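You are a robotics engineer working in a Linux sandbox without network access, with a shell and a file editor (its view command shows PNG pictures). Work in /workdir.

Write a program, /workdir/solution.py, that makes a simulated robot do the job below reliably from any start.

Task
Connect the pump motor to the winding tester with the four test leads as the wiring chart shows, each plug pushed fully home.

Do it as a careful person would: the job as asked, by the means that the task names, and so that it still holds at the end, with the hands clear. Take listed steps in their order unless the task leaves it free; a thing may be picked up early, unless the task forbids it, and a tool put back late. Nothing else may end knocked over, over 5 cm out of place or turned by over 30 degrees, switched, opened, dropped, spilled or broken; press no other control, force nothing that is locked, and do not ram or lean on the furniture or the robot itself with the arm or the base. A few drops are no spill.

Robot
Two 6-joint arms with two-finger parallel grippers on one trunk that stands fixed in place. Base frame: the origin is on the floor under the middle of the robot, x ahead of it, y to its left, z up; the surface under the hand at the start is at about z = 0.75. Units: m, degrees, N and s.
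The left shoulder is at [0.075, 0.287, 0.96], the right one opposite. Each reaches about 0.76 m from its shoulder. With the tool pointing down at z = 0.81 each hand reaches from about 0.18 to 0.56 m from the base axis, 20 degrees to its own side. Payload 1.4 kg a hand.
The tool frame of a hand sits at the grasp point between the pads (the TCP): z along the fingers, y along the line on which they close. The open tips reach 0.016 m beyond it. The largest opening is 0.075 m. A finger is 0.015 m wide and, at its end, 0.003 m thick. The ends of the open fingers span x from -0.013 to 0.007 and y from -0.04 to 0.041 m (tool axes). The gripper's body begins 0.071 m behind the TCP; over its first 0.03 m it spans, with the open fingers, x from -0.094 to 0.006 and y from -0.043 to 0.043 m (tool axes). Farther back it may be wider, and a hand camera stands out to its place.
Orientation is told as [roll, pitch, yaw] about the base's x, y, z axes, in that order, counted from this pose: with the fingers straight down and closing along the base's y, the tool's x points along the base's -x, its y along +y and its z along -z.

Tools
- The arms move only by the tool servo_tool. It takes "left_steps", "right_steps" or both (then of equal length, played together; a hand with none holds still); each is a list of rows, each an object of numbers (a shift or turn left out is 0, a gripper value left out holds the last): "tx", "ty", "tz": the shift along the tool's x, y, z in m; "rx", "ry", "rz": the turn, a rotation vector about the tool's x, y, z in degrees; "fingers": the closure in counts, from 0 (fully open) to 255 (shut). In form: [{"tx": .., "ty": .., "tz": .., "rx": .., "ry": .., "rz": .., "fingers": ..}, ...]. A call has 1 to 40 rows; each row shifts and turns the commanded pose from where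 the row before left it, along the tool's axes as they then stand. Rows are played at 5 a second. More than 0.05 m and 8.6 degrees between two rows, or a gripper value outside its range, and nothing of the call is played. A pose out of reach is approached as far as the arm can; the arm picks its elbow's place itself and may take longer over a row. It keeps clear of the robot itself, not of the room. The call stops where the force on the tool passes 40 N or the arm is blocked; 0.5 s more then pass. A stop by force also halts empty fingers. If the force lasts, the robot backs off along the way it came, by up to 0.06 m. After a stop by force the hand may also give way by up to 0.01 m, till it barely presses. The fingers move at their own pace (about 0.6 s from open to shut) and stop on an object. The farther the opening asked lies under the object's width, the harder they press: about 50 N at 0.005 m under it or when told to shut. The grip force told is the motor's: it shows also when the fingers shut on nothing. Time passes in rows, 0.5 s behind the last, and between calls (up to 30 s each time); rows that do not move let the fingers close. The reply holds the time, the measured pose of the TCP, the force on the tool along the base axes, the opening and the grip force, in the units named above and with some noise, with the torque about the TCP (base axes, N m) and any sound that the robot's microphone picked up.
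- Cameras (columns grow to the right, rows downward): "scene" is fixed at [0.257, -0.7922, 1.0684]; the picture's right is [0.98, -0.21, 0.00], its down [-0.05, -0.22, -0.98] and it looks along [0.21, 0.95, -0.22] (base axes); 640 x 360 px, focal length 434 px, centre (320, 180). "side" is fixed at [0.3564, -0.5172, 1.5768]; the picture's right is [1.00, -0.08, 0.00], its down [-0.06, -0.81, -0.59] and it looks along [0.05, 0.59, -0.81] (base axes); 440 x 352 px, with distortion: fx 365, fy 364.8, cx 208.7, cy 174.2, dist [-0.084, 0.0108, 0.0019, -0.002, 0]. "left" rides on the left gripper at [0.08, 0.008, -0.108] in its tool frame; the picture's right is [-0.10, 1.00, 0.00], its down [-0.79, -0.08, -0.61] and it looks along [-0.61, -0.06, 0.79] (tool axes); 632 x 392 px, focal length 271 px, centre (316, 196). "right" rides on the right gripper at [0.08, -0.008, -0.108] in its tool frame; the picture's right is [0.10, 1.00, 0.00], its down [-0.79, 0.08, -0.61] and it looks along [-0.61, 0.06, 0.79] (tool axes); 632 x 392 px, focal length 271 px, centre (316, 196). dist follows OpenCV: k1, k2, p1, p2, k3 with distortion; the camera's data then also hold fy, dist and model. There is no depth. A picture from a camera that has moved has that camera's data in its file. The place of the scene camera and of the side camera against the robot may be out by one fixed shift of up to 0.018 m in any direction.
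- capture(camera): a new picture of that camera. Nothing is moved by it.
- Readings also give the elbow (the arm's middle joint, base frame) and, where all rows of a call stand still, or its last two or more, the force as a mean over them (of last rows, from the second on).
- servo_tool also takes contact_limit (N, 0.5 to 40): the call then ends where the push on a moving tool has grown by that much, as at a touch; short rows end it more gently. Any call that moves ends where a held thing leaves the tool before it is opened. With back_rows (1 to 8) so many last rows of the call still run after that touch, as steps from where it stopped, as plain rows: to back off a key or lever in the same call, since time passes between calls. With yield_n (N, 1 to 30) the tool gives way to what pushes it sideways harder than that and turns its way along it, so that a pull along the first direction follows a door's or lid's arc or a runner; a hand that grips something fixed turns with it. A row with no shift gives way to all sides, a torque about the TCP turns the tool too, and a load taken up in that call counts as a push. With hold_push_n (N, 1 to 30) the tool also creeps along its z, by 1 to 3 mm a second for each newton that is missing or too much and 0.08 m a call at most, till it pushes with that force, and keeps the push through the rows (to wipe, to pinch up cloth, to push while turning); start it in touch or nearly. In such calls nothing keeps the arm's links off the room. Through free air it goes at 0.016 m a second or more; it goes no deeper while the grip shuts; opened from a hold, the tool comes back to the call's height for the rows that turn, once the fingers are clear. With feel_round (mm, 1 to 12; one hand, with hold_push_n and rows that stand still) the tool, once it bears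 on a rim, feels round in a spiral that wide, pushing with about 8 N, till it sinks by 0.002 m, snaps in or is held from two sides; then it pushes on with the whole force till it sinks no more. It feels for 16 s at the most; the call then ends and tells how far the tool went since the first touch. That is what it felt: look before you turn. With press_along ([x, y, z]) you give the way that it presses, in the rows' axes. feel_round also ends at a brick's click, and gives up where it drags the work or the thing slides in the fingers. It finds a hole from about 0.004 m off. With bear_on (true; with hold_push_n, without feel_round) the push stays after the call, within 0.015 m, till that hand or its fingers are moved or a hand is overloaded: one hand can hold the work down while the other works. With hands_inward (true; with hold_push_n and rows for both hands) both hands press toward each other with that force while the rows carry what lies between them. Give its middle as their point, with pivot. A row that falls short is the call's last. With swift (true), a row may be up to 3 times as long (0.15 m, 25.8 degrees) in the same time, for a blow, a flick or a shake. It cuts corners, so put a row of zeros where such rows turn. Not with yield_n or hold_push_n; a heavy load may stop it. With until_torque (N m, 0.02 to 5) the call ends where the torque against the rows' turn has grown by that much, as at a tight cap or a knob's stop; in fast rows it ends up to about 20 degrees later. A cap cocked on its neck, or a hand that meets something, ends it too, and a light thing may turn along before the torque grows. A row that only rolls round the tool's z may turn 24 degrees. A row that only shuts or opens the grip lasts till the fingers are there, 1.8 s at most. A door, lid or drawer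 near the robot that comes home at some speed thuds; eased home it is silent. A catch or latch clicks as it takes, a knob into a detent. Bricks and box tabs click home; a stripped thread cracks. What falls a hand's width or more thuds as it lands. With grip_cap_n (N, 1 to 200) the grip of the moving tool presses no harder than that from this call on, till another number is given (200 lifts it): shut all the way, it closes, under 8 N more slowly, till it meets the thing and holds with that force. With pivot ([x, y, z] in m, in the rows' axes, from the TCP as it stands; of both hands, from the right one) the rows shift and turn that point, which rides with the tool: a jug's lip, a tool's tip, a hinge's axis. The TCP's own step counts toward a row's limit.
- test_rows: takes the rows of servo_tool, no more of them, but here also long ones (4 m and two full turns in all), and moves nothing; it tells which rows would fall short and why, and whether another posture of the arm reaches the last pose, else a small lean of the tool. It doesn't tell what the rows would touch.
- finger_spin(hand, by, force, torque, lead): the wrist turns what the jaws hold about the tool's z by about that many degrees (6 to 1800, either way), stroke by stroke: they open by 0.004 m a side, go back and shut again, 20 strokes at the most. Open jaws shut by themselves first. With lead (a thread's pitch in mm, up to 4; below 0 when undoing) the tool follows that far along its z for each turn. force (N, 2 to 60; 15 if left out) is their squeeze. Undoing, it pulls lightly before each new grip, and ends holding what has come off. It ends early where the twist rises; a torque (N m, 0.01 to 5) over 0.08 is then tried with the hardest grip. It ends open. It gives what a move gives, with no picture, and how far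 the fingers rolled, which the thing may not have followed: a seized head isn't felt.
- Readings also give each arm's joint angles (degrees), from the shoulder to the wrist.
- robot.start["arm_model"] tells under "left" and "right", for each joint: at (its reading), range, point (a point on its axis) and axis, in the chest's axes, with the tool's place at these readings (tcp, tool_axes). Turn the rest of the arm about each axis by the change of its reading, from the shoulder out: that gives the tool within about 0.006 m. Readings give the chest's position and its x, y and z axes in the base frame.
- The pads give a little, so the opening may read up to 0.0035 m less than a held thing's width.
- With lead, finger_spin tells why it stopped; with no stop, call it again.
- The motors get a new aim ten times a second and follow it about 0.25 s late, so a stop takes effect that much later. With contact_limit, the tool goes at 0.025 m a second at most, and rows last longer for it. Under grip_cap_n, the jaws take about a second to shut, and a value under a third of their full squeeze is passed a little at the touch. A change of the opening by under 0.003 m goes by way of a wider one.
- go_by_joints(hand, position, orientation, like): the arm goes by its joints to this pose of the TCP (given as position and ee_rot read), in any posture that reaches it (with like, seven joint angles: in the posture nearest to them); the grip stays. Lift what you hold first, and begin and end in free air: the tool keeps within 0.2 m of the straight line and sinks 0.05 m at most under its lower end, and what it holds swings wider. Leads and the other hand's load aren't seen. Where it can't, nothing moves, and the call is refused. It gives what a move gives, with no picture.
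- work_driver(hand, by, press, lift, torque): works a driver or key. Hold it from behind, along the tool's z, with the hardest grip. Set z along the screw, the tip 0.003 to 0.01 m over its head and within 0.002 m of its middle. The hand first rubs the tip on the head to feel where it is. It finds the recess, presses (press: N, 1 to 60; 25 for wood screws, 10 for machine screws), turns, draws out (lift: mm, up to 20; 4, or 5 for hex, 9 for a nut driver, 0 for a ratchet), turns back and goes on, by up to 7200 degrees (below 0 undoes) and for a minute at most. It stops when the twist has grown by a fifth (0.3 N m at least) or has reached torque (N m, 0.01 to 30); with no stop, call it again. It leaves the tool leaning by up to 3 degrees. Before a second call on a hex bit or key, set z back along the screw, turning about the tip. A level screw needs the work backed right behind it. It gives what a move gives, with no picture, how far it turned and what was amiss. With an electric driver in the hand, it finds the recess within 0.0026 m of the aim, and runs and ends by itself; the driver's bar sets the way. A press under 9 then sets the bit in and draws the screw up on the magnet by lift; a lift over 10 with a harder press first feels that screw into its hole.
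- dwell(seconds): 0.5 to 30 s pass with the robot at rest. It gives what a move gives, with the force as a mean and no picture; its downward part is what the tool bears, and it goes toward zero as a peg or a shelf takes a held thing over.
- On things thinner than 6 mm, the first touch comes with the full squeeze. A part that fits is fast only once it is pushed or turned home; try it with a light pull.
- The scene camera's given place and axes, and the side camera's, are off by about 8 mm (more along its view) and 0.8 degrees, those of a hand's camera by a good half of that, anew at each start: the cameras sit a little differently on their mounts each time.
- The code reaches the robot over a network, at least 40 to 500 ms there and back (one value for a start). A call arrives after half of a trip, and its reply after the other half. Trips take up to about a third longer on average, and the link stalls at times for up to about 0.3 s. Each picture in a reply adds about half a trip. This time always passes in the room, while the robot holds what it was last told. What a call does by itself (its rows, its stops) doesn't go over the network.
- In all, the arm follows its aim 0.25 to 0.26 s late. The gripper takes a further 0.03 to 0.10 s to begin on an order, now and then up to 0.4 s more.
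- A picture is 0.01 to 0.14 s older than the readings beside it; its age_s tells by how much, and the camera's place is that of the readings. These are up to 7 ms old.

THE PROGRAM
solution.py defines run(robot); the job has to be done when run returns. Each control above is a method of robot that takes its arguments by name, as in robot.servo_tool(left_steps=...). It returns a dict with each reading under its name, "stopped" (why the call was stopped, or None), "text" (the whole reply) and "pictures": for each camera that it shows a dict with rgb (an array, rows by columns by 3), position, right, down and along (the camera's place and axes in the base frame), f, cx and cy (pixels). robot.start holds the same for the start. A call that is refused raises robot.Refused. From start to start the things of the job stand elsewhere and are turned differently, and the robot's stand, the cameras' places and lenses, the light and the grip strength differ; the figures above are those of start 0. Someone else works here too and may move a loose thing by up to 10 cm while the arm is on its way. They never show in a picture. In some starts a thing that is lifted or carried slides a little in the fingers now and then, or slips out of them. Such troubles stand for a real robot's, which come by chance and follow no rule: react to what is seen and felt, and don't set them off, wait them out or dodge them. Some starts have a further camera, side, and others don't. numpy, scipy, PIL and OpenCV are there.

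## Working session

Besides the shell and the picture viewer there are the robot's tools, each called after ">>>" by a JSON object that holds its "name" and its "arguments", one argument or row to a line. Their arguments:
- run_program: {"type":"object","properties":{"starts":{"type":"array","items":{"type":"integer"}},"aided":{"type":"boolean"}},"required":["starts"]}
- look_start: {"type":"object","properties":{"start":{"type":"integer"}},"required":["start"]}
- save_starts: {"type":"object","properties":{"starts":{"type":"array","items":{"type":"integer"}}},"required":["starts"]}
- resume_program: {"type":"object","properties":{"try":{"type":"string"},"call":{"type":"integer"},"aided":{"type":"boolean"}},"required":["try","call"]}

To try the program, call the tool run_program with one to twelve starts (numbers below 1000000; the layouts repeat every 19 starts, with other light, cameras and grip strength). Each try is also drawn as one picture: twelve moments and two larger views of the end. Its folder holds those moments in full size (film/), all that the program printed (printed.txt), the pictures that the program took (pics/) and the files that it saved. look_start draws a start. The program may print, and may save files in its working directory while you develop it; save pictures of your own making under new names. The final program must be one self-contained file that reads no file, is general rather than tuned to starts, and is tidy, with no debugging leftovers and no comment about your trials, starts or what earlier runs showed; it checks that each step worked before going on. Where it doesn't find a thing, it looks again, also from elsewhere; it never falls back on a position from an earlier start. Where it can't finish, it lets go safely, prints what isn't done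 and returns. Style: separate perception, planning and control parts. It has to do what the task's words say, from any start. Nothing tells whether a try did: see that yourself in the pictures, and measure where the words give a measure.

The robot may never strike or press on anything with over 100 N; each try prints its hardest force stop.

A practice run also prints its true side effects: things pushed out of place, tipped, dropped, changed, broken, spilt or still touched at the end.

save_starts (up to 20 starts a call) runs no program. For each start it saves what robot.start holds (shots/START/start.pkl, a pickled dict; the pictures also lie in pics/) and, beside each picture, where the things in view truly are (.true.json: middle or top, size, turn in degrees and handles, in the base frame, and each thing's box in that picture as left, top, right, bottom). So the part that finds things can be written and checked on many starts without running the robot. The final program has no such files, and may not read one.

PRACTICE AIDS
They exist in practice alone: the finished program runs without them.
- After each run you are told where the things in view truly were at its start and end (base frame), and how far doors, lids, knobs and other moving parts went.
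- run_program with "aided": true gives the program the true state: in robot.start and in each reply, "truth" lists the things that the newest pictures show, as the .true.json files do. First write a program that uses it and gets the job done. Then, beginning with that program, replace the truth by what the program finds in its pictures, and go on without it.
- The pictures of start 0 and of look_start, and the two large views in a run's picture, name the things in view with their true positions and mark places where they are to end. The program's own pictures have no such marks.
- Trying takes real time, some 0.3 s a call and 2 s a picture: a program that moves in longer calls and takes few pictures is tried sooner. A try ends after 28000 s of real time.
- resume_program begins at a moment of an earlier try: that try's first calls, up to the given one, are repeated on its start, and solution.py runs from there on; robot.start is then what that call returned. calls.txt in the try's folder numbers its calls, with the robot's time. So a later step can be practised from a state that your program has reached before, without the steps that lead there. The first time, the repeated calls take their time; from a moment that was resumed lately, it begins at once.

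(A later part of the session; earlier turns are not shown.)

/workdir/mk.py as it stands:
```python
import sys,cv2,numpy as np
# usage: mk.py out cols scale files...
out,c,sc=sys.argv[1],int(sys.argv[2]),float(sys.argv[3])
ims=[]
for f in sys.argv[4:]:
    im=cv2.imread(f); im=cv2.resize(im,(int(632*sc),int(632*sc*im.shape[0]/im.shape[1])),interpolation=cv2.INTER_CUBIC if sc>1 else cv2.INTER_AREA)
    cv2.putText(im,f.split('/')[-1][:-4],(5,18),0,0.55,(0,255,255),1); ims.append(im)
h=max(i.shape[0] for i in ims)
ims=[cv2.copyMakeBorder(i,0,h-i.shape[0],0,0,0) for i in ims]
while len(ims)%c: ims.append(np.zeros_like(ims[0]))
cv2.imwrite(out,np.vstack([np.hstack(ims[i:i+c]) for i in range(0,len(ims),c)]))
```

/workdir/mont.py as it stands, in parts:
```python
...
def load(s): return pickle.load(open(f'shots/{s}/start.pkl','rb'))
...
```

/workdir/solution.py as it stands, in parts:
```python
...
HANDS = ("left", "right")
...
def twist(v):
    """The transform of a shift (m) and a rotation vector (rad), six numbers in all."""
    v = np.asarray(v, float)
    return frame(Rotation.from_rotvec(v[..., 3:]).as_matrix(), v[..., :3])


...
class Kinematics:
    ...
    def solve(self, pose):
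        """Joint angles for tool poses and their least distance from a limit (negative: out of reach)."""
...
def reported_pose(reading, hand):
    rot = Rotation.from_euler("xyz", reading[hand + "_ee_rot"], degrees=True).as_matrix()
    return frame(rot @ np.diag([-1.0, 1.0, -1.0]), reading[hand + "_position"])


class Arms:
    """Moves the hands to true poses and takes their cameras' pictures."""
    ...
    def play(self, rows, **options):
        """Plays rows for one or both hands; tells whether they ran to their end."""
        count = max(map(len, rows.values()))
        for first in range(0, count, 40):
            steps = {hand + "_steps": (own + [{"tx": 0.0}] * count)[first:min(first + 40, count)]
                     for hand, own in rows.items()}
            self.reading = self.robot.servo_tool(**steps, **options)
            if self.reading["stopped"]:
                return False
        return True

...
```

```bash
cd /workdir && cat > t22.py <<'E'
import pickle,numpy as np,sys
from solution import *
np.set_printoptions(precision=2,suppress=True,linewidth=220)
C=pickle.load(open(f'runs/{sys.argv[1]}/calls.pkl','rb')); st=C[0][2]
class R: start=st
A=Arms(R); cmd={h:reported_pose(st,h) for h in HANDS}; last=st
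for n,(name,k,r) in enumerate(C):
    if name!='servo_tool': continue
    for h in HANDS:
        if h+'_steps' not in k: continue
        K=A.kinematics[h]; c0=cmd[h]; m0=reported_pose(last,h); m1=reported_pose(r,h)
        for row in k[h+'_steps']:
            cmd[h]=cmd[h]@twist(np.array([row.get(a,0) for a in('tx','ty','tz','rx','ry','rz')])*np.r_[1,1,1,[np.pi/180]*3])
        dq=K.solve(cmd[h])[0]-K.solve(c0)[0]; dm=K.solve(m1)[0]-K.solve(m0)[0]
        if n>=int(sys.argv[2]) and n<=int(sys.argv[3]):
            print(n,h[0],len(k[h+'_steps']),'cmd mm',(cmd[h]-c0)[:3,3]*1000,'got',(m1-m0)[:3,3]*1000,'| dq',dq,'err',dm-dq,'lag',K.solve(m1)[0]-K.solve(cmd[h])[0],'STOP' if r['stopped'] else '')
        if r['stopped']: cmd[h]=m1
    last=r
E
python t22.py 007_start0 0 75
```

```text
1 l 6 cmd mm [167.33  39.08  -8.92] got [164.6  36.8  -8.8] | dq [-17.23  21.61 -28.16  -2.19   2.91 -17.33] err [ 0.38 -0.22  0.31  0.13 -0.07  0.5 ] lag [ 0.38 -0.22  0.31  0.13 -0.07  0.5 ] 
1 r 6 cmd mm [159.04 -66.1   -9.33] got [157.2 -67.4  -8.9] | dq [-19.64  16.24 -21.58  -3.28   3.34 -19.74] err [-0.17 -0.43  0.56  0.02 -0.23  0.05] lag [-0.17 -0.43  0.56  0.02 -0.23  0.05] 
4 l 7 cmd mm [  9.42  11.71 -60.48] got [ 12.3  14.3 -59.2] | dq [  1.81   9.26  -0.03  -0.01  -3.67 -50.92] err [-0.33  0.11 -0.46  0.01  0.32 -0.42] lag [ 0.05 -0.1  -0.14  0.14  0.25  0.08] 
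4 r 7 cmd mm [ 12.28   6.06 -61.95] got [ 12.1   6.7 -62.8] | dq [  3.86   9.06   0.28  -2.56  -3.78 -51.  ] err [ 0.28 -0.18  0.56 -0.54  0.48  0.34] lag [ 0.11 -0.61  1.12 -0.52  0.25  0.39] 
7 l 14 cmd mm [-33.85  15.91   9.15] got [-33.4  14.5   7. ] | dq [-10.22 -16.02  22.98  -6.44  -0.58  99.8 ] err [ 0.22  0.33 -0.06 -0.15  0.03  0.09] lag [ 0.27  0.23 -0.21 -0.02  0.28  0.17] 
7 r 14 cmd mm [-29.9  -18.15  11.93] got [-28.7 -16.8  12.5] | dq [-10.08 -15.7   22.    -6.22  -0.23  99.7 ] err [ 0.11  0.66 -1.26  0.79 -0.06 -0.28] lag [ 0.21  0.06 -0.14  0.27  0.18  0.11] 
10 l 9 cmd mm [ 61.88 -11.92 -21.44] got [ 61.1 -11.9 -20.6] | dq [  8.18  -9.    20.38 -44.49  13.41 -49.86] err [-0.15  0.01 -0.23  0.5  -0.3  -0.02] lag [ 0.12  0.24 -0.44  0.48 -0.02  0.16] 
10 r 9 cmd mm [ 63.18   6.54 -14.3 ] got [ 62.4   6.8 -15.3] | dq [  7.27  -9.61  21.15 -45.31  13.84 -51.69] err [-0.13 -0.14  0.35 -0.18 -0.36  0.36] lag [ 0.09 -0.08  0.2   0.09 -0.18  0.47] 
13 l 5 cmd mm [-143.87  -17.99   38.78] got [-145.   -19.    39.3] | dq [  6.37  -2.09 -10.3   42.06 -10.93   9.55] err [ 0.31 -0.32  0.39 -0.4   0.03  0.21] lag [ 0.43 -0.08 -0.05  0.08  0.01  0.37] 
13 r 5 cmd mm [-147.19   20.38   29.7 ] got [-145.8   20.    31.9] | dq [  7.17  -1.86 -10.26  42.38 -10.83  11.04] err [ 0.06 -0.1  -0.31 -0.01  0.28 -0.33] lag [ 0.14 -0.18 -0.1   0.08  0.1   0.14] 
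16 r 1 cmd mm [ 3.14  4.9  -0.86] got [ 2.5  4.3 -1.2] | dq [ 0.14  0.98 -0.99 -0.17 -0.56  0.28] err [-0.02 -0.    0.1   0.09 -0.01 -0.16] lag [ 0.12 -0.18 -0.01  0.17  0.09 -0.02] 
19 r 8 cmd mm [ -24.26 -216.09   28.78] got [ -24.2 -215.9   27.8] | dq [-38.51 -12.36   7.79   8.02  -1.95 -38.31] err [ 0.13 -0.12  0.3  -0.3   0.31  0.2 ] lag [ 0.25 -0.3   0.29 -0.13  0.4   0.18] 
20 l 13 cmd mm [ 104.4   -33.1  -168.57] got [ 104.7  -31.7 -169. ] | dq [-16.77  24.04  18.07 -45.84 -29.57  75.69] err [-0.32  0.1  -0.05  0.24 -0.08 -0.51] lag [ 0.09  0.03 -0.11  0.32 -0.07 -0.16] 
22 l 1 cmd mm [  0.44  -2.35 -18.55] got [  0.4  -2.4 -18.2] | dq [ 0.32  3.06  0.17 -3.42  0.02 -0.03] err [ 0.04 -0.3   0.53 -0.69  0.05  0.31] lag [ 0.12 -0.27  0.42 -0.38 -0.01  0.14] 
23 l 7 cmd mm [  0.04   0.05 -25.54] got [  0.3   0.5 -13.9] | dq [-0.03  4.47 -0.43 -3.56 -0.05 -0.31] err [-0.22 -1.73 -0.16  2.17 -0.47  0.16] lag [-0.1  -2.01  0.26  1.79 -0.48  0.3 ] STOP
24 l 1 cmd mm [0.01 0.05 0.99] got [ 0.1 -0.1  1. ] | dq [-0.01 -0.16 -0.01  0.18  0.   -0.  ] err [-0.01  0.02  0.04 -0.14 -0.08 -0.06] lag [-0.01  0.02  0.04 -0.14 -0.08 -0.06] 
25 l 1 cmd mm [0. 0. 0.] got [-0.1  0.   0.5] | dq [0. 0. 0. 0. 0. 0.] err [ 0.    0.06 -0.37  0.62  0.04 -0.4 ] lag [-0.01  0.07 -0.33  0.48 -0.04 -0.46] 
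27 l 3 cmd mm [-0.3   0.11 50.36] got [-0.8  0.3 48.2] | dq [-0.01 -7.83 -1.19  9.    0.   -0.  ] err [ 0.01  0.3   0.1  -0.3   0.09 -0.11] lag [ 0.01  0.37 -0.23  0.18  0.04 -0.58] 
28 l 24 cmd mm [77.48 38.18 45.37] got [75.9 37.6 44.7] | dq [ 14.47 -12.92  18.58 -56.82  51.86 -91.13] err [ 0.28 -0.23  0.4  -0.05  0.21  0.26] lag [ 0.29  0.14  0.16  0.13  0.25 -0.32] 
30 l 3 cmd mm [ 51.96   0.24 -19.84] got [ 52.5  -0.5 -16.8] | dq [ -3.6   10.78 -10.92  -1.09  -3.5   -1.88] err [ 0.06 -0.37 -0.15  0.31  0.14  0.01] lag [ 0.35 -0.23  0.01  0.44  0.4  -0.31] 
31 r 17 cmd mm [ 236.38  370.51 -110.56] got [ 238.8  368.6 -109.3] | dq [ 26.59  55.76 -23.16 -75.4  -52.86 101.82] err [-0.46 -0.15  0.08 -0.07  0.09 -0.45] lag [-0.17 -0.46  0.41 -0.23  0.59 -0.24] 
34 l 1 cmd mm [-4.87  0.61 -8.57] got [-2.6  1.2 -8.2] | dq [ 0.25  0.69  1.38 -1.87  0.06 -1.03] err [-0.19  0.24 -0.29 -0.26 -0.16 -0.22] lag [ 0.19  0.03 -0.34  0.26  0.35 -0.45] 
35 l 1 cmd mm [-2.28 -0.51 -0.35] got [-2.  -1.3 -1.8] | dq [ 0.19 -0.26  0.3   0.26  0.15  0.22] err [ 0.06  0.32 -0.05 -0.34 -0.06 -0.11] lag [ 0.25  0.35 -0.39 -0.08  0.29 -0.56] 
36 l 1 cmd mm [-0.28  0.81  1.44] got [0.4 1.3 1.5] | dq [-0.06 -0.32  0.04  0.34  0.06  0.11] err [-0.1   0.06 -0.08 -0.06 -0.09 -0.19] lag [ 0.16  0.41 -0.46 -0.14  0.2  -0.75] 
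37 l 1 cmd mm [-0.68 -0.51 -0.05] got [-1.5 -0.2 -0.1] | dq [ 0.1  -0.07  0.08  0.06  0.09  0.19] err [-0.02 -0.14  0.23 -0.06 -0.14 -0.17] lag [ 0.13  0.27 -0.24 -0.2   0.06 -0.93] 
40 l 1 cmd mm [ 0.76 -0.26  0.09] got [ 0.6 -0.2  0.6] | dq [ 0.09  0.14 -0.4   0.39  0.16 -0.55] err [-0.01 -0.11  0.13 -0.11  0.01  0.2 ] lag [ 0.12  0.16 -0.11 -0.31  0.07 -0.73] 
41 l 3 cmd mm [0. 0. 0.] got [  1.1   0.4 -22.8] | dq [0. 0. 0. 0. 0. 0.] err [  1.22   6.28   4.27 -16.89   4.35   0.52] lag [  1.34   6.44   4.16 -17.2    4.42  -0.21] STOP
44 l 1 cmd mm [0. 0. 0.] got [ 0.1 -0.3  0.4] | dq [0. 0. 0. 0. 0. 0.] err [ 0.05 -0.01 -0.   -0.09  0.06 -0.03] lag [ 0.05 -0.01 -0.   -0.09  0.06 -0.03] 
45 l 2 cmd mm [-30.02  -0.09  -0.24] got [-31.5  -0.1  -4.6] | dq [ 2.06 -3.2   7.09 -3.44  1.87  1.  ] err [-0.2   0.15 -0.23  1.23 -0.92 -0.21] lag [-0.15  0.14 -0.24  1.14 -0.85 -0.24] 
46 l 6 cmd mm [-68.74   0.63  97.12] got [-67.    1.3  99.5] | dq [  4.16 -30.48   6.06  31.03   0.84   4.71] err [-0.17  0.12 -0.49  0.22  0.12 -0.04] lag [-0.32  0.26 -0.73  1.37 -0.74 -0.27] 
47 r 17 cmd mm [-235.35 -370.2   111.15] got [-238.3 -369.9  106.8] | dq [ -26.38  -55.11   22.43   75.97   52.95 -102.1 ] err [-0.12 -0.56  1.03 -0.79 -0.29 -0.04] lag [-0.25 -1.02  1.23 -0.98 -0.04 -0.12] 
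49 l 8 cmd mm [-127.71   -3.7    57.02] got [-128.5   -2.6   57.7] | dq [ -2.57   7.02 -42.67  89.3  -25.96  13.48] err [-0.01  0.15  0.54 -1.02  0.3  -0.52] lag [-0.29  0.37 -0.23  0.45 -0.41 -0.77] 
49 r 8 cmd mm [ 23.29 217.69 -26.48] got [ 23.6 219.  -25.4] | dq [38.39 12.33 -8.44 -7.42  1.47 38.52] err [ 0.56  0.55 -0.63  0.56  0.35  0.47] lag [ 0.3  -0.47  0.6  -0.42  0.31  0.34] 
52 r 8 cmd mm [ -23.12 -218.18   27.48] got [ -21.8 -220.6   26.4] | dq [-38.55 -12.4    8.26   7.52  -1.54 -38.47] err [-0.56 -0.25  0.32 -0.64 -0.01 -0.28] lag [-0.26 -0.72  0.91 -1.06  0.3   0.06] 
53 l 13 cmd mm [ 139.6   -33.57 -164.28] got [ 137.9  -34.8 -166.6] | dq [-17.47  28.66   8.79 -41.73 -29.45  76.54] err [ 0.3   0.28 -0.55  0.99  0.34  0.03] lag [ 0.03  0.78 -1.1   1.68  0.02 -0.82] 
55 l 1 cmd mm [  1.31  -1.96 -18.36] got [  2.1  -1.  -18.6] | dq [ 0.13  3.08 -0.28 -2.79 -0.25 -0.61] err [-0.15 -0.13  0.37 -0.59 -0.06  0.39] lag [-0.12  0.65 -0.73  1.09 -0.04 -0.43] 
56 l 1 cmd mm [-1.12 -0.88  0.2 ] got [-0.9 -1.1  0.2] | dq [ 0.15  0.06 -0.29  0.58  0.06 -0.39] err [ 0.04 -0.08  0.2  -0.38  0.03  0.08] lag [-0.09  0.57 -0.53  0.72 -0.   -0.36] 
57 l 7 cmd mm [  0.24   0.12 -25.05] got [ -1.5  -1.2 -16.1] | dq [-0.03  3.92 -0.15 -3.51 -0.03 -0.07] err [ 0.09 -1.31  0.05  1.51 -0.43  0.04] lag [ 0.01 -0.74 -0.47  2.23 -0.43 -0.32] STOP
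58 l 1 cmd mm [0.01 0.05 0.99] got [0.2 0.3 1.2] | dq [-0.01 -0.15 -0.    0.16  0.   -0.  ] err [-0.03 -0.07  0.08 -0.11  0.02  0.01] lag [-0.03 -0.07  0.08 -0.11  0.02  0.01] 
59 l 1 cmd mm [0. 0. 0.] got [0.9 0.6 0.4] | dq [0. 0. 0. 0. 0. 0.] err [-0.15 -0.    0.01 -0.16 -0.17  0.02] lag [-0.18 -0.07  0.09 -0.26 -0.14  0.03] 
61 l 3 cmd mm [-0.25 -0.03 50.11] got [-1.4  0.1 49.8] | dq [ 0.01 -7.08 -1.18  8.25  0.    0.02] err [ 0.14 -0.06 -0.12  0.49  0.44 -0.19] lag [-0.04 -0.13 -0.03  0.23  0.3  -0.15] 
62 l 24 cmd mm [  51.33 -219.22   52.27] got [  50.8 -219.4   51.6] | dq [ 40.63  14.28 -33.57 -21.29  71.72 -73.14] err [ 0.04 -0.    0.28 -0.23 -0.37 -0.17] lag [-0.01 -0.13  0.25  0.   -0.08 -0.33] 
64 l 3 cmd mm [ 50.56  -0.7  -22.79] got [ 52.   -0.8 -21.7] | dq [ -4.06  10.84 -14.89   1.34  -3.15  -3.81] err [-0.01  0.45 -1.06  0.67  0.41  0.2 ] lag [-0.02  0.31 -0.81  0.68  0.33 -0.12] 
65 r 13 cmd mm [ 242.    115.3  -114.52] got [ 243.7  112.5 -112.4] | dq [ -2.66  63.34 -43.94 -14.54 -63.4   48.76] err [-0.26  0.95 -2.03  1.74  0.01 -0.99] lag [-0.48  0.27 -1.12  0.64  0.41 -0.88] 
68 l 1 cmd mm [-7.78  0.28 -6.5 ] got [-7.2 -0.5 -7.1] | dq [ 0.61 -1.61  5.06 -3.88  0.47 -0.01] err [ 0.02  0.15  0.01 -0.42  0.05  0.04] lag [-0.04  0.3  -0.47 -0.12  0.31 -0.19] 
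69 l 1 cmd mm [-0.56  0.8   0.59] got [-1.3  1.  -0.6] | dq [-0.02 -0.18  0.05  0.38 -0.06 -0.05] err [ 0.03 -0.24  0.84 -0.77 -0.04 -0.03] lag [-0.01  0.06  0.36 -0.89  0.27 -0.22] 
70 l 1 cmd mm [ 0.75 -0.21  1.18] got [0.2 0.3 0.1] | dq [-0.03  0.25 -0.85  0.78  0.04  0.03] err [-0.01 -0.21  0.68 -0.53 -0.1  -0.07] lag [-0.02 -0.15  1.04 -1.42  0.17 -0.29] 
71 l 1 cmd mm [ 0.55 -0.51  1.08] got [ 0.  -0.7  1.5] | dq [ 0.01  0.21 -0.68  0.53  0.1   0.08] err [ 0.06 -0.1   0.08  0.06  0.04  0.02] lag [ 0.04 -0.25  1.12 -1.36  0.21 -0.27] 
74 l 1 cmd mm [ 0.29  0.06 -0.5 ] got [-0.7 -0.3 -0.8] | dq [ 0.06  0.14  0.02 -0.41  0.16 -1.01] err [ 0.06  0.24 -0.77  1.12 -0.13 -0.03] lag [ 0.1  -0.01  0.36 -0.24  0.08 -0.3 ] 
75 l 1 cmd mm [1.   0.37 0.3 ] got [ 1.9  1.1 -0.5] | dq [-0.06 -0.24  0.76 -1.12  0.13  0.03] err [-0.14  0.06  0.04 -0.15 -0.18 -0.15] lag [-0.04  0.06  0.4  -0.4  -0.1  -0.45] 
```

```bash
cd /workdir && python t22.py 007_start0 76 90 | cut -c1-220; grep -E "^\[(2[6-9]|3[0-9]|4[0-8]|6[0-9]|7[0-9]|8[0-9])\]" runs/007_start0/trace.txt | grep -v "servo.*[0-9])\]  $" | cut -c1-420 | grep -v "plate\|anchor\|loose\|capture .* \[\]"; python - <<'E'
import pickle
C=pickle.load(open('/workdir/runs/007_start0/calls.pkl','rb'))
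for c in C:
    if 'feel_round' in c[1]: print(c[2]['text'].split('chest axes')[1]); print(c[2]['left_wrist_force'],c[2]['left_moment'], [k for k in c[2] if 'left' not in k and 'right' not in k])
E
```

```text
76 l 1 cmd mm [-0.9  -0.74  0.8 ] got [-1.1 -1.4  0.1] | dq [ 0.14 -0.06 -0.05  0.16  0.18  0.15] err [ 0.01  0.03  0.1  -0.21 -0.23 -0.15] lag [-0.03  0.08  0.5  -0.61 -0.34 -0.6 ] 
77 l 1 cmd mm [0.19 0.67 0.69] got [0.  0.5 1.7] | dq [-0.01 -0.03 -0.1   0.21  0.23  0.15] err [ 0.09 -0.1   0.13 -0.19  0.29 -0.02] lag [ 0.05 -0.02  0.63 -0.79 -0.05 -0.61] 
78 l 3 cmd mm [0. 0. 0.] got [ -0.3  -0.1 -17.9] | dq [0. 0. 0. 0. 0. 0.] err [ 1.35  2.14  3.91 -9.76  6.55  1.3 ] lag [  1.41   2.12   4.53 -10.55   6.51   0.69] STOP
81 l 1 cmd mm [0. 0. 0.] got [-0.7 -0.5 -2.6] | dq [0. 0. 0. 0. 0. 0.] err [ 0.    0.33 -0.49  0.74 -0.36  0.06] lag [ 0.    0.33 -0.49  0.74 -0.36  0.06] 
82 l 2 cmd mm [-29.97   0.11  -0.39] got [-30.8   0.8  -2.1] | dq [ 2.47 -4.56  8.9  -2.62  2.01  2.24] err [-0.15 -0.21  0.31  0.43 -0.82  0.  ] lag [-0.14  0.13 -0.18  1.17 -1.18  0.06] 
83 l 6 cmd mm [-66.46  -1.09  92.34] got [-62.8  -1.1  92.3] | dq [  4.71 -17.24   5.16  20.13  -1.85   6.12] err [-0.3   0.31 -0.01 -1.23  0.01 -0.5 ] lag [-0.45  0.44 -0.2  -0.06 -1.16 -0.44] 
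84 r 11 cmd mm [-246.69 -110.87  117.72] got [-247.5 -108.9  113.1] | dq [  3.33 -63.68  43.68  15.95  63.28 -47.86] err [ 0.03 -0.63  2.24 -2.04 -0.13  0.51] lag [-0.47 -0.37  1.12 -1.6   0.25 -0.29] 
86 l 10 cmd mm [-140.58  255.19   53.6 ] got [-138.2  257.6   57. ] | dq [-27.86 -32.26  19.34  53.92 -46.25  -5.96] err [-0.34  1.   -1.22  0.86  0.88 -1.09] lag [-0.77  1.45 -1.5   0.88 -0.27 -1.51] 
86 r 10 cmd mm [ 21.93 214.98 -26.19] got [ 21.5 213.3 -25.8] | dq [38.54 11.76 -7.81 -8.11  1.71 38.48] err [ 0.06 -0.42  0.55  0.2   0.48 -0.25] lag [-0.41 -0.8   1.66 -1.4   0.73 -0.54] 
89 l 7 cmd mm [-36.01 203.32  27.14] got [-31.1 202.4  30. ] | dq [-39.24 -13.16   8.7    7.87  -2.78 -38.99] err [ 1.01  1.33 -1.6   0.23  0.53  1.39] lag [ 0.24  2.78 -3.1   1.11  0.26 -0.12] 
90 r 15 cmd mm [ -20.21  189.22 -167.12] got [ -18.8  189.5 -169.9] | dq [ 35.66  58.97 -53.2   13.84  15.65 -75.99] err [ 0.16 -0.02  1.71 -1.1   0.25  1.04] lag [-0.24 -0.83  3.42 -2.53  0.98  0.52] 
[26]   capture left [('y', (0.418, 0.088, 0.757), -179.0, 90)]
[26] gripped 0.0137 [-0.0004  0.0007  0.0017  0.0251 -0.0019 -0.0005] [[0.9783 0.9966]]
[29]   capture left [('y', (0.461, 0.088, 0.756), 178.0, 90), ('y', (0.504, 0.14, 0.852), 91.0, 1)]
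[32]   capture left [('y', (0.461, 0.088, 0.756), 177.0, 90), ('y', (0.556, 0.139, 0.836), 90.0, 0)]
[33] held [ 0.0002 -0.0042 -0.     -0.0005  0.0166 -0.0004] [[0.9616 0.8575] [0.3428 0.9856]] tip [ 0.005  -0.0014  0.0115] [ 0.0028 -0.0176 -0.9998]
[38]   capture left [('y', (0.453, 0.089, 0.756), 175.0, 90), ('y', (0.551, 0.141, 0.827), 90.0, 1)]
[39] held [ 0.0002 -0.0001  0.      0.0026  0.0122  0.0066] [[0.9847 0.8504] [0.3723 0.9793]] tip [-0.0007 -0.      0.0029] [ 0.0012 -0.0106 -0.9999]
[41]   servo ['left'] 3 {'hold_push_n': 20, 'feel_round': 4, 'press_along': [0.870378165971883, -0.023365044591501984, 0.49182916026874496]} t 63.5 [([0.5438, 0.1396, 0.8134], [-4.1, 1.6, 4.6], 0.0137)] stopped in row 3 (left hand): it sank and bears again, or is held from two sides; the commanded pose is now the measured one ['the left tool went since the first touch: [-0.0002, 0.0003, -0.007]', 'heard: snap', 'stop
[41] pushed [ 0.0004  0.0007 -0.0225]
[42]   capture left [('y', (0.453, 0.089, 0.756), 174.0, 90), ('y', (0.552, 0.14, 0.808), 92.0, 1)]
[43] seated [-0.0003  0.0005  0.0005] [ 0.0096 -0.02   -0.9998] [[0.9338 0.6626] [0.3763 0.9919]]
[60]   capture left [('y', (0.454, 0.088, 0.757), -177.0, 90)]
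[60] gripped 0.0141 [-0.0004  0.0008  0.0005  0.0259  0.0023 -0.0143] [[0.9832 0.9875]]
[63]   capture left [('y', (0.514, -0.12, 0.858), 27.0, 1)]
[66]   capture left [('y', (0.552, 0.14, 0.808), 92.0, 0), ('y', (0.567, -0.119, 0.837), 28.0, 0)]
[67] held [ 0.0004 -0.0058  0.0003 -0.0133 -0.0031  0.0144] [[0.9836 0.8094] [0.2371 0.9787]] tip [ 0.0075 -0.0004  0.0093] [-0.0088  0.0021 -1.    ]
[72]   capture left [('y', (0.56, -0.119, 0.831), 27.0, 0)]
[73] held [ 0.0001 -0.0002 -0.     -0.004   0.0139 -0.0028] [[0.9921 0.8415] [0.2656 0.9812]] tip [-0.0004 -0.0005  0.0034] [-0.0045 -0.0134 -0.9999]
[78]   servo ['left'] 3 {'hold_push_n': 20, 'feel_round': 4, 'press_along': [0.8808021140208144, -0.01342101625808906, 0.47329431885356965]} t 127.5 [([0.5491, -0.1196, 0.8245], [-3.0, 2.3, 2.6], 0.0141)] stopped in row 3 (left hand): it sank and bears again, or is held from two sides; the commanded pose is now the measured one ['the left tool went since the first touch: [-0.0011, -0.0001, -0.0073]', 'heard: snap', '
[78] pushed [-0.0009  0.0003 -0.0178]
[79]   capture left [('y', (0.558, -0.12, 0.816), 31.0, 4)]
[80] seated [-0.0008  0.0009  0.0027] [ 0.0601 -0.0125 -0.9981] [[0.9602 0.5801] [0.2644 0.9746]]
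[85]   capture scene [('y', (0.559, -0.12, 0.816), 32.0, 1)]
[88] option red motor right [0.3152 0.0348 0.7567] 1.3793 (np.float64(0.24868244747584525), np.float64(3.983900466714451))
[88] option red motor left [0.3571 0.0481 0.7568] 2.6131 (np.float64(0.0), np.float64(-1.0160995332855491))
[88] option red motor right [0.3571 0.0481 0.7568] 1.889 (np.float64(0.24869741550268545), np.float64(3.983900466714451))
: [[1.0, 0.0, 0.0001], [0.0, 1.0, 0.0], [-0.0001, 0.0, 1.0]]
heard: snap
stopped in row 3 (left hand): it sank and bears again, or is held from two sides; the commanded pose is now the measured one
[-4.1, 1.6, 4.6] [-0.02, 0.07, 0.0] ['stopped', 'text', 'clock', 'chest position', 'chest axes', 'heard', 'truth', 'pictures']
: [[1.0, 0.0, 0.0], [0.0, 1.0, 0.0], [0.0, 0.0, 1.0]]
heard: snap
stopped in row 3 (left hand): it sank and bears again, or is held from two sides; the commanded pose is now the measured one
[-3.0, 2.3, 2.6] [0.01, 0.14, 0.04] ['stopped', 'text', 'clock', 'chest position', 'chest axes', 'heard', 'truth', 'pictures']
```

```bash
cd /workdir && cat > solution.py <<'E'
import numpy as np
def run(robot):
    def show(tag, r):
        c = robot.capture(camera="right")
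        print(tag, r["left_position"], r["left_ee_rot"], r["left_wrist_force"], r["left_moment"], r.get("heard"), r["stopped"], [(t["centre"], t["tilt"], t.get("foot_top_z")) for t in c["truth"] if t["name"] == "yellow test plug" and t["centre"][1] < 0])
    show("start", robot.start)
    d = [0.8808, -0.0134, 0.4733]
    for f in (15, 20, 25, 30):
        r = robot.servo_tool(left_steps=[{"tx": 0.0}] * 6, hold_push_n=f, press_along=d)
        show(f, r)
    r = robot.servo_tool(left_steps=[{"tx": 0.0}] * 3, hold_push_n=30, feel_round=1, press_along=d)
    show("feel", r)
    for i in range(6):
        r = robot.servo_tool(left_steps=[{"tx": -0.005 * d[0], "tz": -0.005 * d[2]}])
        show("pull", r)
E
```

```text
(no output)
```

>>> {"name": "resume_program", "arguments": {
  "try": "007_start0",
  "call": 78,
  "aided": true
}}

```text
start 0: the program ran to its end; ended at 164 s after 23 calls; force stops 0; side effects: wt yellow lead b is still touched; picture: runs/008_start0/film.png
truly, at the start (base frame, m): red test lead middle [0.283, 0.211, 0.749]; red test plug middle [0.314, 0.049, 0.757], turned -162.0 degrees; red test plug middle [0.355, 0.062, 0.756], turned -162.0 degrees; blue test lead middle [0.351, -0.291, 0.753]; blue test plug middle [0.309, -0.131, 0.756], turned 7.0 degrees; blue test plug middle [0.353, -0.126, 0.756], turned 7.0 degrees; yellow test lead middle [0.437, 0.253, 0.753]; yellow test plug middle [0.417, 0.088, 0.756], turned -179.0 degrees; yellow test plug middle [0.461, 0.089, 0.756], turned -179.0 degrees; green test lead middle [0.402, -0.188, 0.753]; green test plug middle [0.404, -0.021, 0.756], turned -30.0 degrees; green test plug middle [0.442, -0.043, 0.756], turned -30.0 degrees
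truly, at the end (base frame, m): red test lead middle [0.283, 0.211, 0.749]; red test plug middle [0.314, 0.049, 0.757], turned -162.0 degrees; red test plug middle [0.355, 0.062, 0.756], turned -162.0 degrees; blue test lead middle [0.351, -0.291, 0.753]; blue test plug middle [0.309, -0.131, 0.756], turned 7.0 degrees; blue test plug middle [0.353, -0.126, 0.756], turned 7.0 degrees; yellow test lead middle [0.557, 0.035, 0.823]; yellow test plug middle [0.552, 0.14, 0.808], turned 92.0 degrees; yellow test plug middle [0.56, -0.119, 0.817], turned 8.0 degrees; green test lead middle [0.402, -0.188, 0.753]; green test plug middle [0.404, -0.021, 0.756], turned -30.0 degrees; green test plug middle [0.442, -0.043, 0.756], turned -30.0 degrees; wiring chart middle [0.782, 0.078, 0.883], turned -78.0 degrees
start [0.549, -0.1197, 0.8244] [-4.0, -66.5, 7.6] [-2.7, 2.1, 2.0] [0.0, 0.13, 0.06] snap stopped in row 3 (left hand): it sank and bears again, or is held from two sides; the commanded pose is now the measured one [([0.558, -0.12, 0.816], 4, [0.792, 0.841])]
15 [0.5518, -0.1199, 0.8206] [-2.7, -68.4, 7.5] [-9.8, 2.5, 12.0] [0.1, 0.16, 0.04] None None [([0.559, -0.12, 0.816], 1, [0.792, 0.84])]
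20 [0.5547, -0.1191, 0.8181] [-2.6, -70.2, 8.8] [-17.2, 4.8, 17.7] [0.09, 0.07, 0.04] None None [([0.56, -0.12, 0.816], 2, [0.792, 0.84])]
25 [0.5571, -0.1186, 0.8167] [-3.2, -71.8, 10.5] [-19.2, 4.4, 21.3] [0.1, -0.01, 0.07] None None [([0.561, -0.12, 0.816], 5, [0.792, 0.841])]
30 [0.5596, -0.1179, 0.8147] [-4.0, -73.8, 12.9] [-23.8, 5.5, 24.8] [0.21, -0.1, 0.06] None None [([0.561, -0.119, 0.816], 7, [0.791, 0.841])]
feel [0.5536, -0.124, 0.8206] [-2.1, -70.1, 10.0] [-5.2, 3.4, 9.8] [0.16, -0.23, 0.02] None None [([0.561, -0.12, 0.816], 6, [0.792, 0.841])]
pull [0.5532, -0.1241, 0.8219] [-4.2, -69.6, 10.9] [0.4, -0.3, 5.6] [0.17, -0.27, 0.06] None None [([0.561, -0.12, 0.816], 7, [0.792, 0.841])]
pull [0.5531, -0.1244, 0.8225] [-4.3, -69.2, 10.6] [0.5, -1.1, 2.8] [0.11, -0.3, 0.06] None None [([0.561, -0.119, 0.817], 6, [0.792, 0.841])]
pull [0.5513, -0.1247, 0.8233] [-3.6, -68.4, 9.4] [3.2, 0.9, 2.6] [0.04, -0.11, 0.02] None None [([0.56, -0.12, 0.817], 3, [0.792, 0.841])]
pull [0.5508, -0.1248, 0.8237] [-3.3, -67.4, 8.4] [3.1, 5.0, -0.9] [0.03, -0.24, 0.02] None None [([0.56, -0.12, 0.817], 3, [0.792, 0.841])]
pull [0.5506, -0.1248, 0.8253] [-3.7, -67.1, 8.6] [5.7, 2.8, -3.8] [0.04, -0.3, 0.03] None None [([0.56, -0.12, 0.817], 3, [0.792, 0.841])]
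pull [0.5501, -0.1251, 0.827] [-4.7, -66.6, 9.4] [13.2, -2.5, -7.2] [-0.02, -0.35, 0.02] None None [([0.56, -0.119, 0.817], 3, [0.792, 0.841])]
```

```bash
cd /workdir && ls runs/007_start0/pics | tail -24 | grep png; python mk.py viz/a.png 2 1.0 $(ls runs/007_start0/pics/*.png | tail -7 | head -6)
```

```text
079_left.png
083_left.png
084_right.png
090_left.png
091_right.png
099_left.png
100_right.png
106_scene.png
108_left.png
109_right.png
113_right.png
122_right.png
```

View /workdir/viz/a.png

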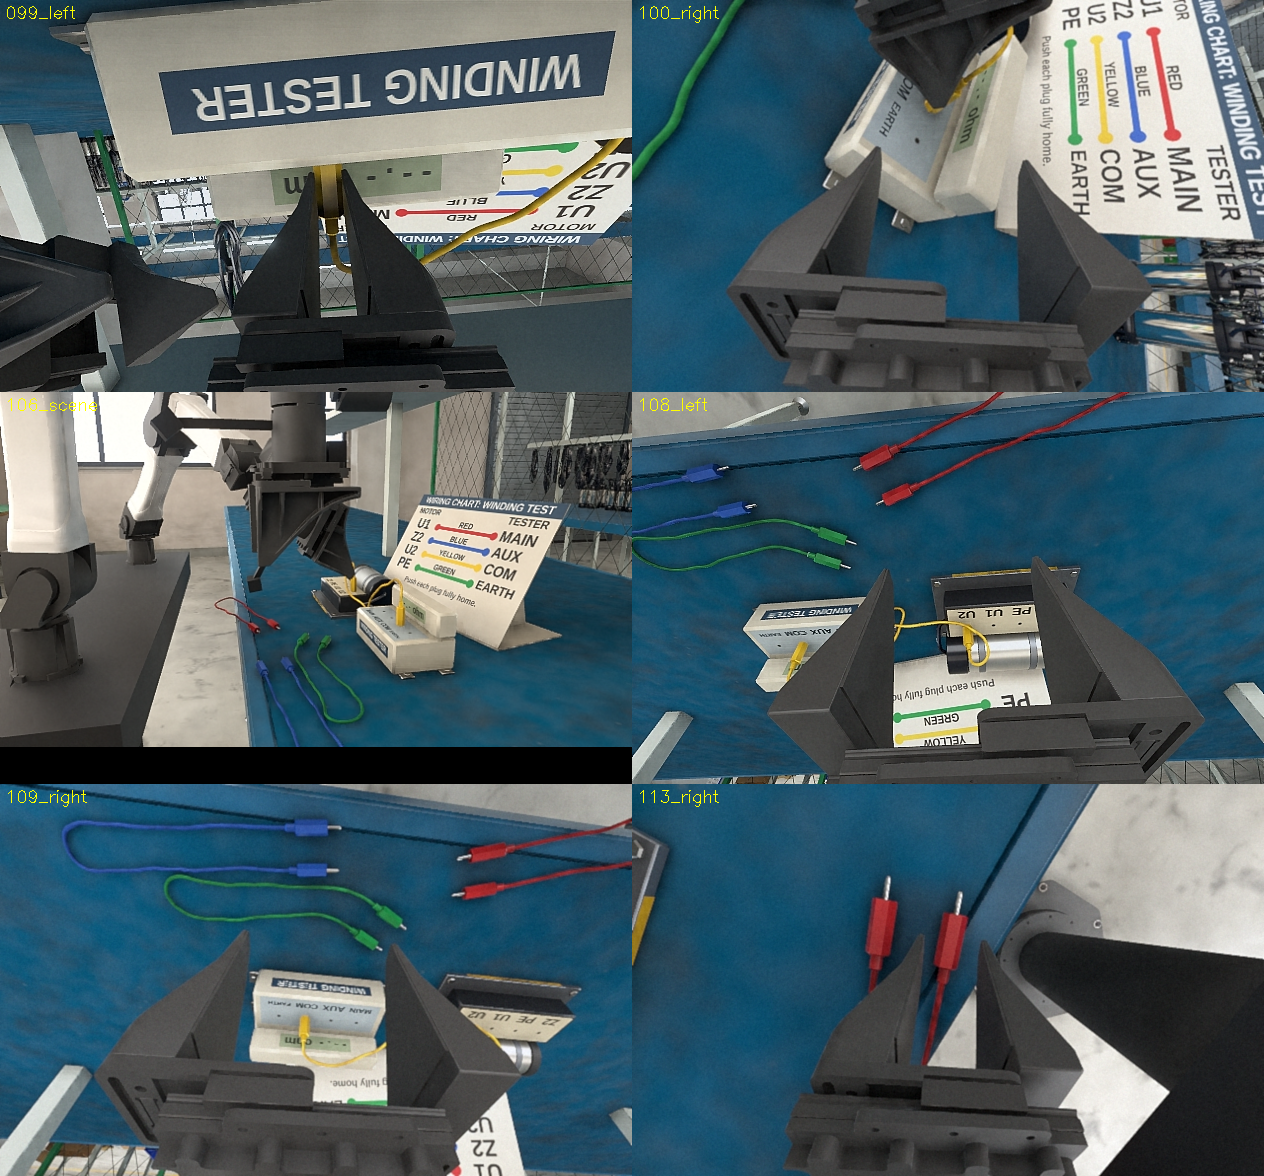

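```bash
cd /workdir && ls runs/007_start0/*.png; python mk.py viz/a.png 1 1.0 runs/007_start0/ov_039.png runs/007_start0/ov_073.png; python - <<'E'
import pickle
C=pickle.load(open('/workdir/runs/007_start0/calls.pkl','rb'))
for n,c in enumerate(C):
    if 'contact_limit' in c[1]:
        h='left' if 'left_steps' in c[1] else 'right'
        p=[x for x in C[:n] if x[0]=='servo_tool'][-1][2]
        print(n,p[h+'_position'],p[h+'_wrist_force'],'->',c[2][h+'_position'],c[2][h+'_wrist_force'],c[2][h+'_ee_rot'],c[2]['stopped'][:30])
E
grep "touch " runs/007_start0/trace.txt | cut -c1-100
```

```text
runs/007_start0/film.png
runs/007_start0/ov_033.png
runs/007_start0/ov_039.png
runs/007_start0/ov_043.png
runs/007_start0/ov_067.png
runs/007_start0/ov_073.png
runs/007_start0/ov_080.png
23 [0.4198, 0.1007, 0.7804] [0.3, -0.2, 0.7] -> [0.4201, 0.1012, 0.7665] [-0.2, 0.4, -0.1] [2.6, 29.2, 93.6] stopped in row 6 (left hand): 
57 [0.4563, 0.1008, 0.7824] [-0.1, 0.4, -0.6] -> [0.4548, 0.0996, 0.7663] [1.0, 1.1, -0.2] [2.5, 29.3, 94.4] stopped in row 7 (left hand): 
96 [0.3026, 0.0673, 0.7835] [-1.0, -3.8, -0.1] -> [0.3024, 0.0667, 0.7781] [-0.1, -0.4, -0.7] [-2.5, 22.7, 114.2] stopped in row 3 (right hand):
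[23] touch True [0.0003 0.0005 0.0025]
[57] touch True [-0.0014 -0.0013 -0.0001]
[96] touch True [0.0009 0.0003 0.0124]
```

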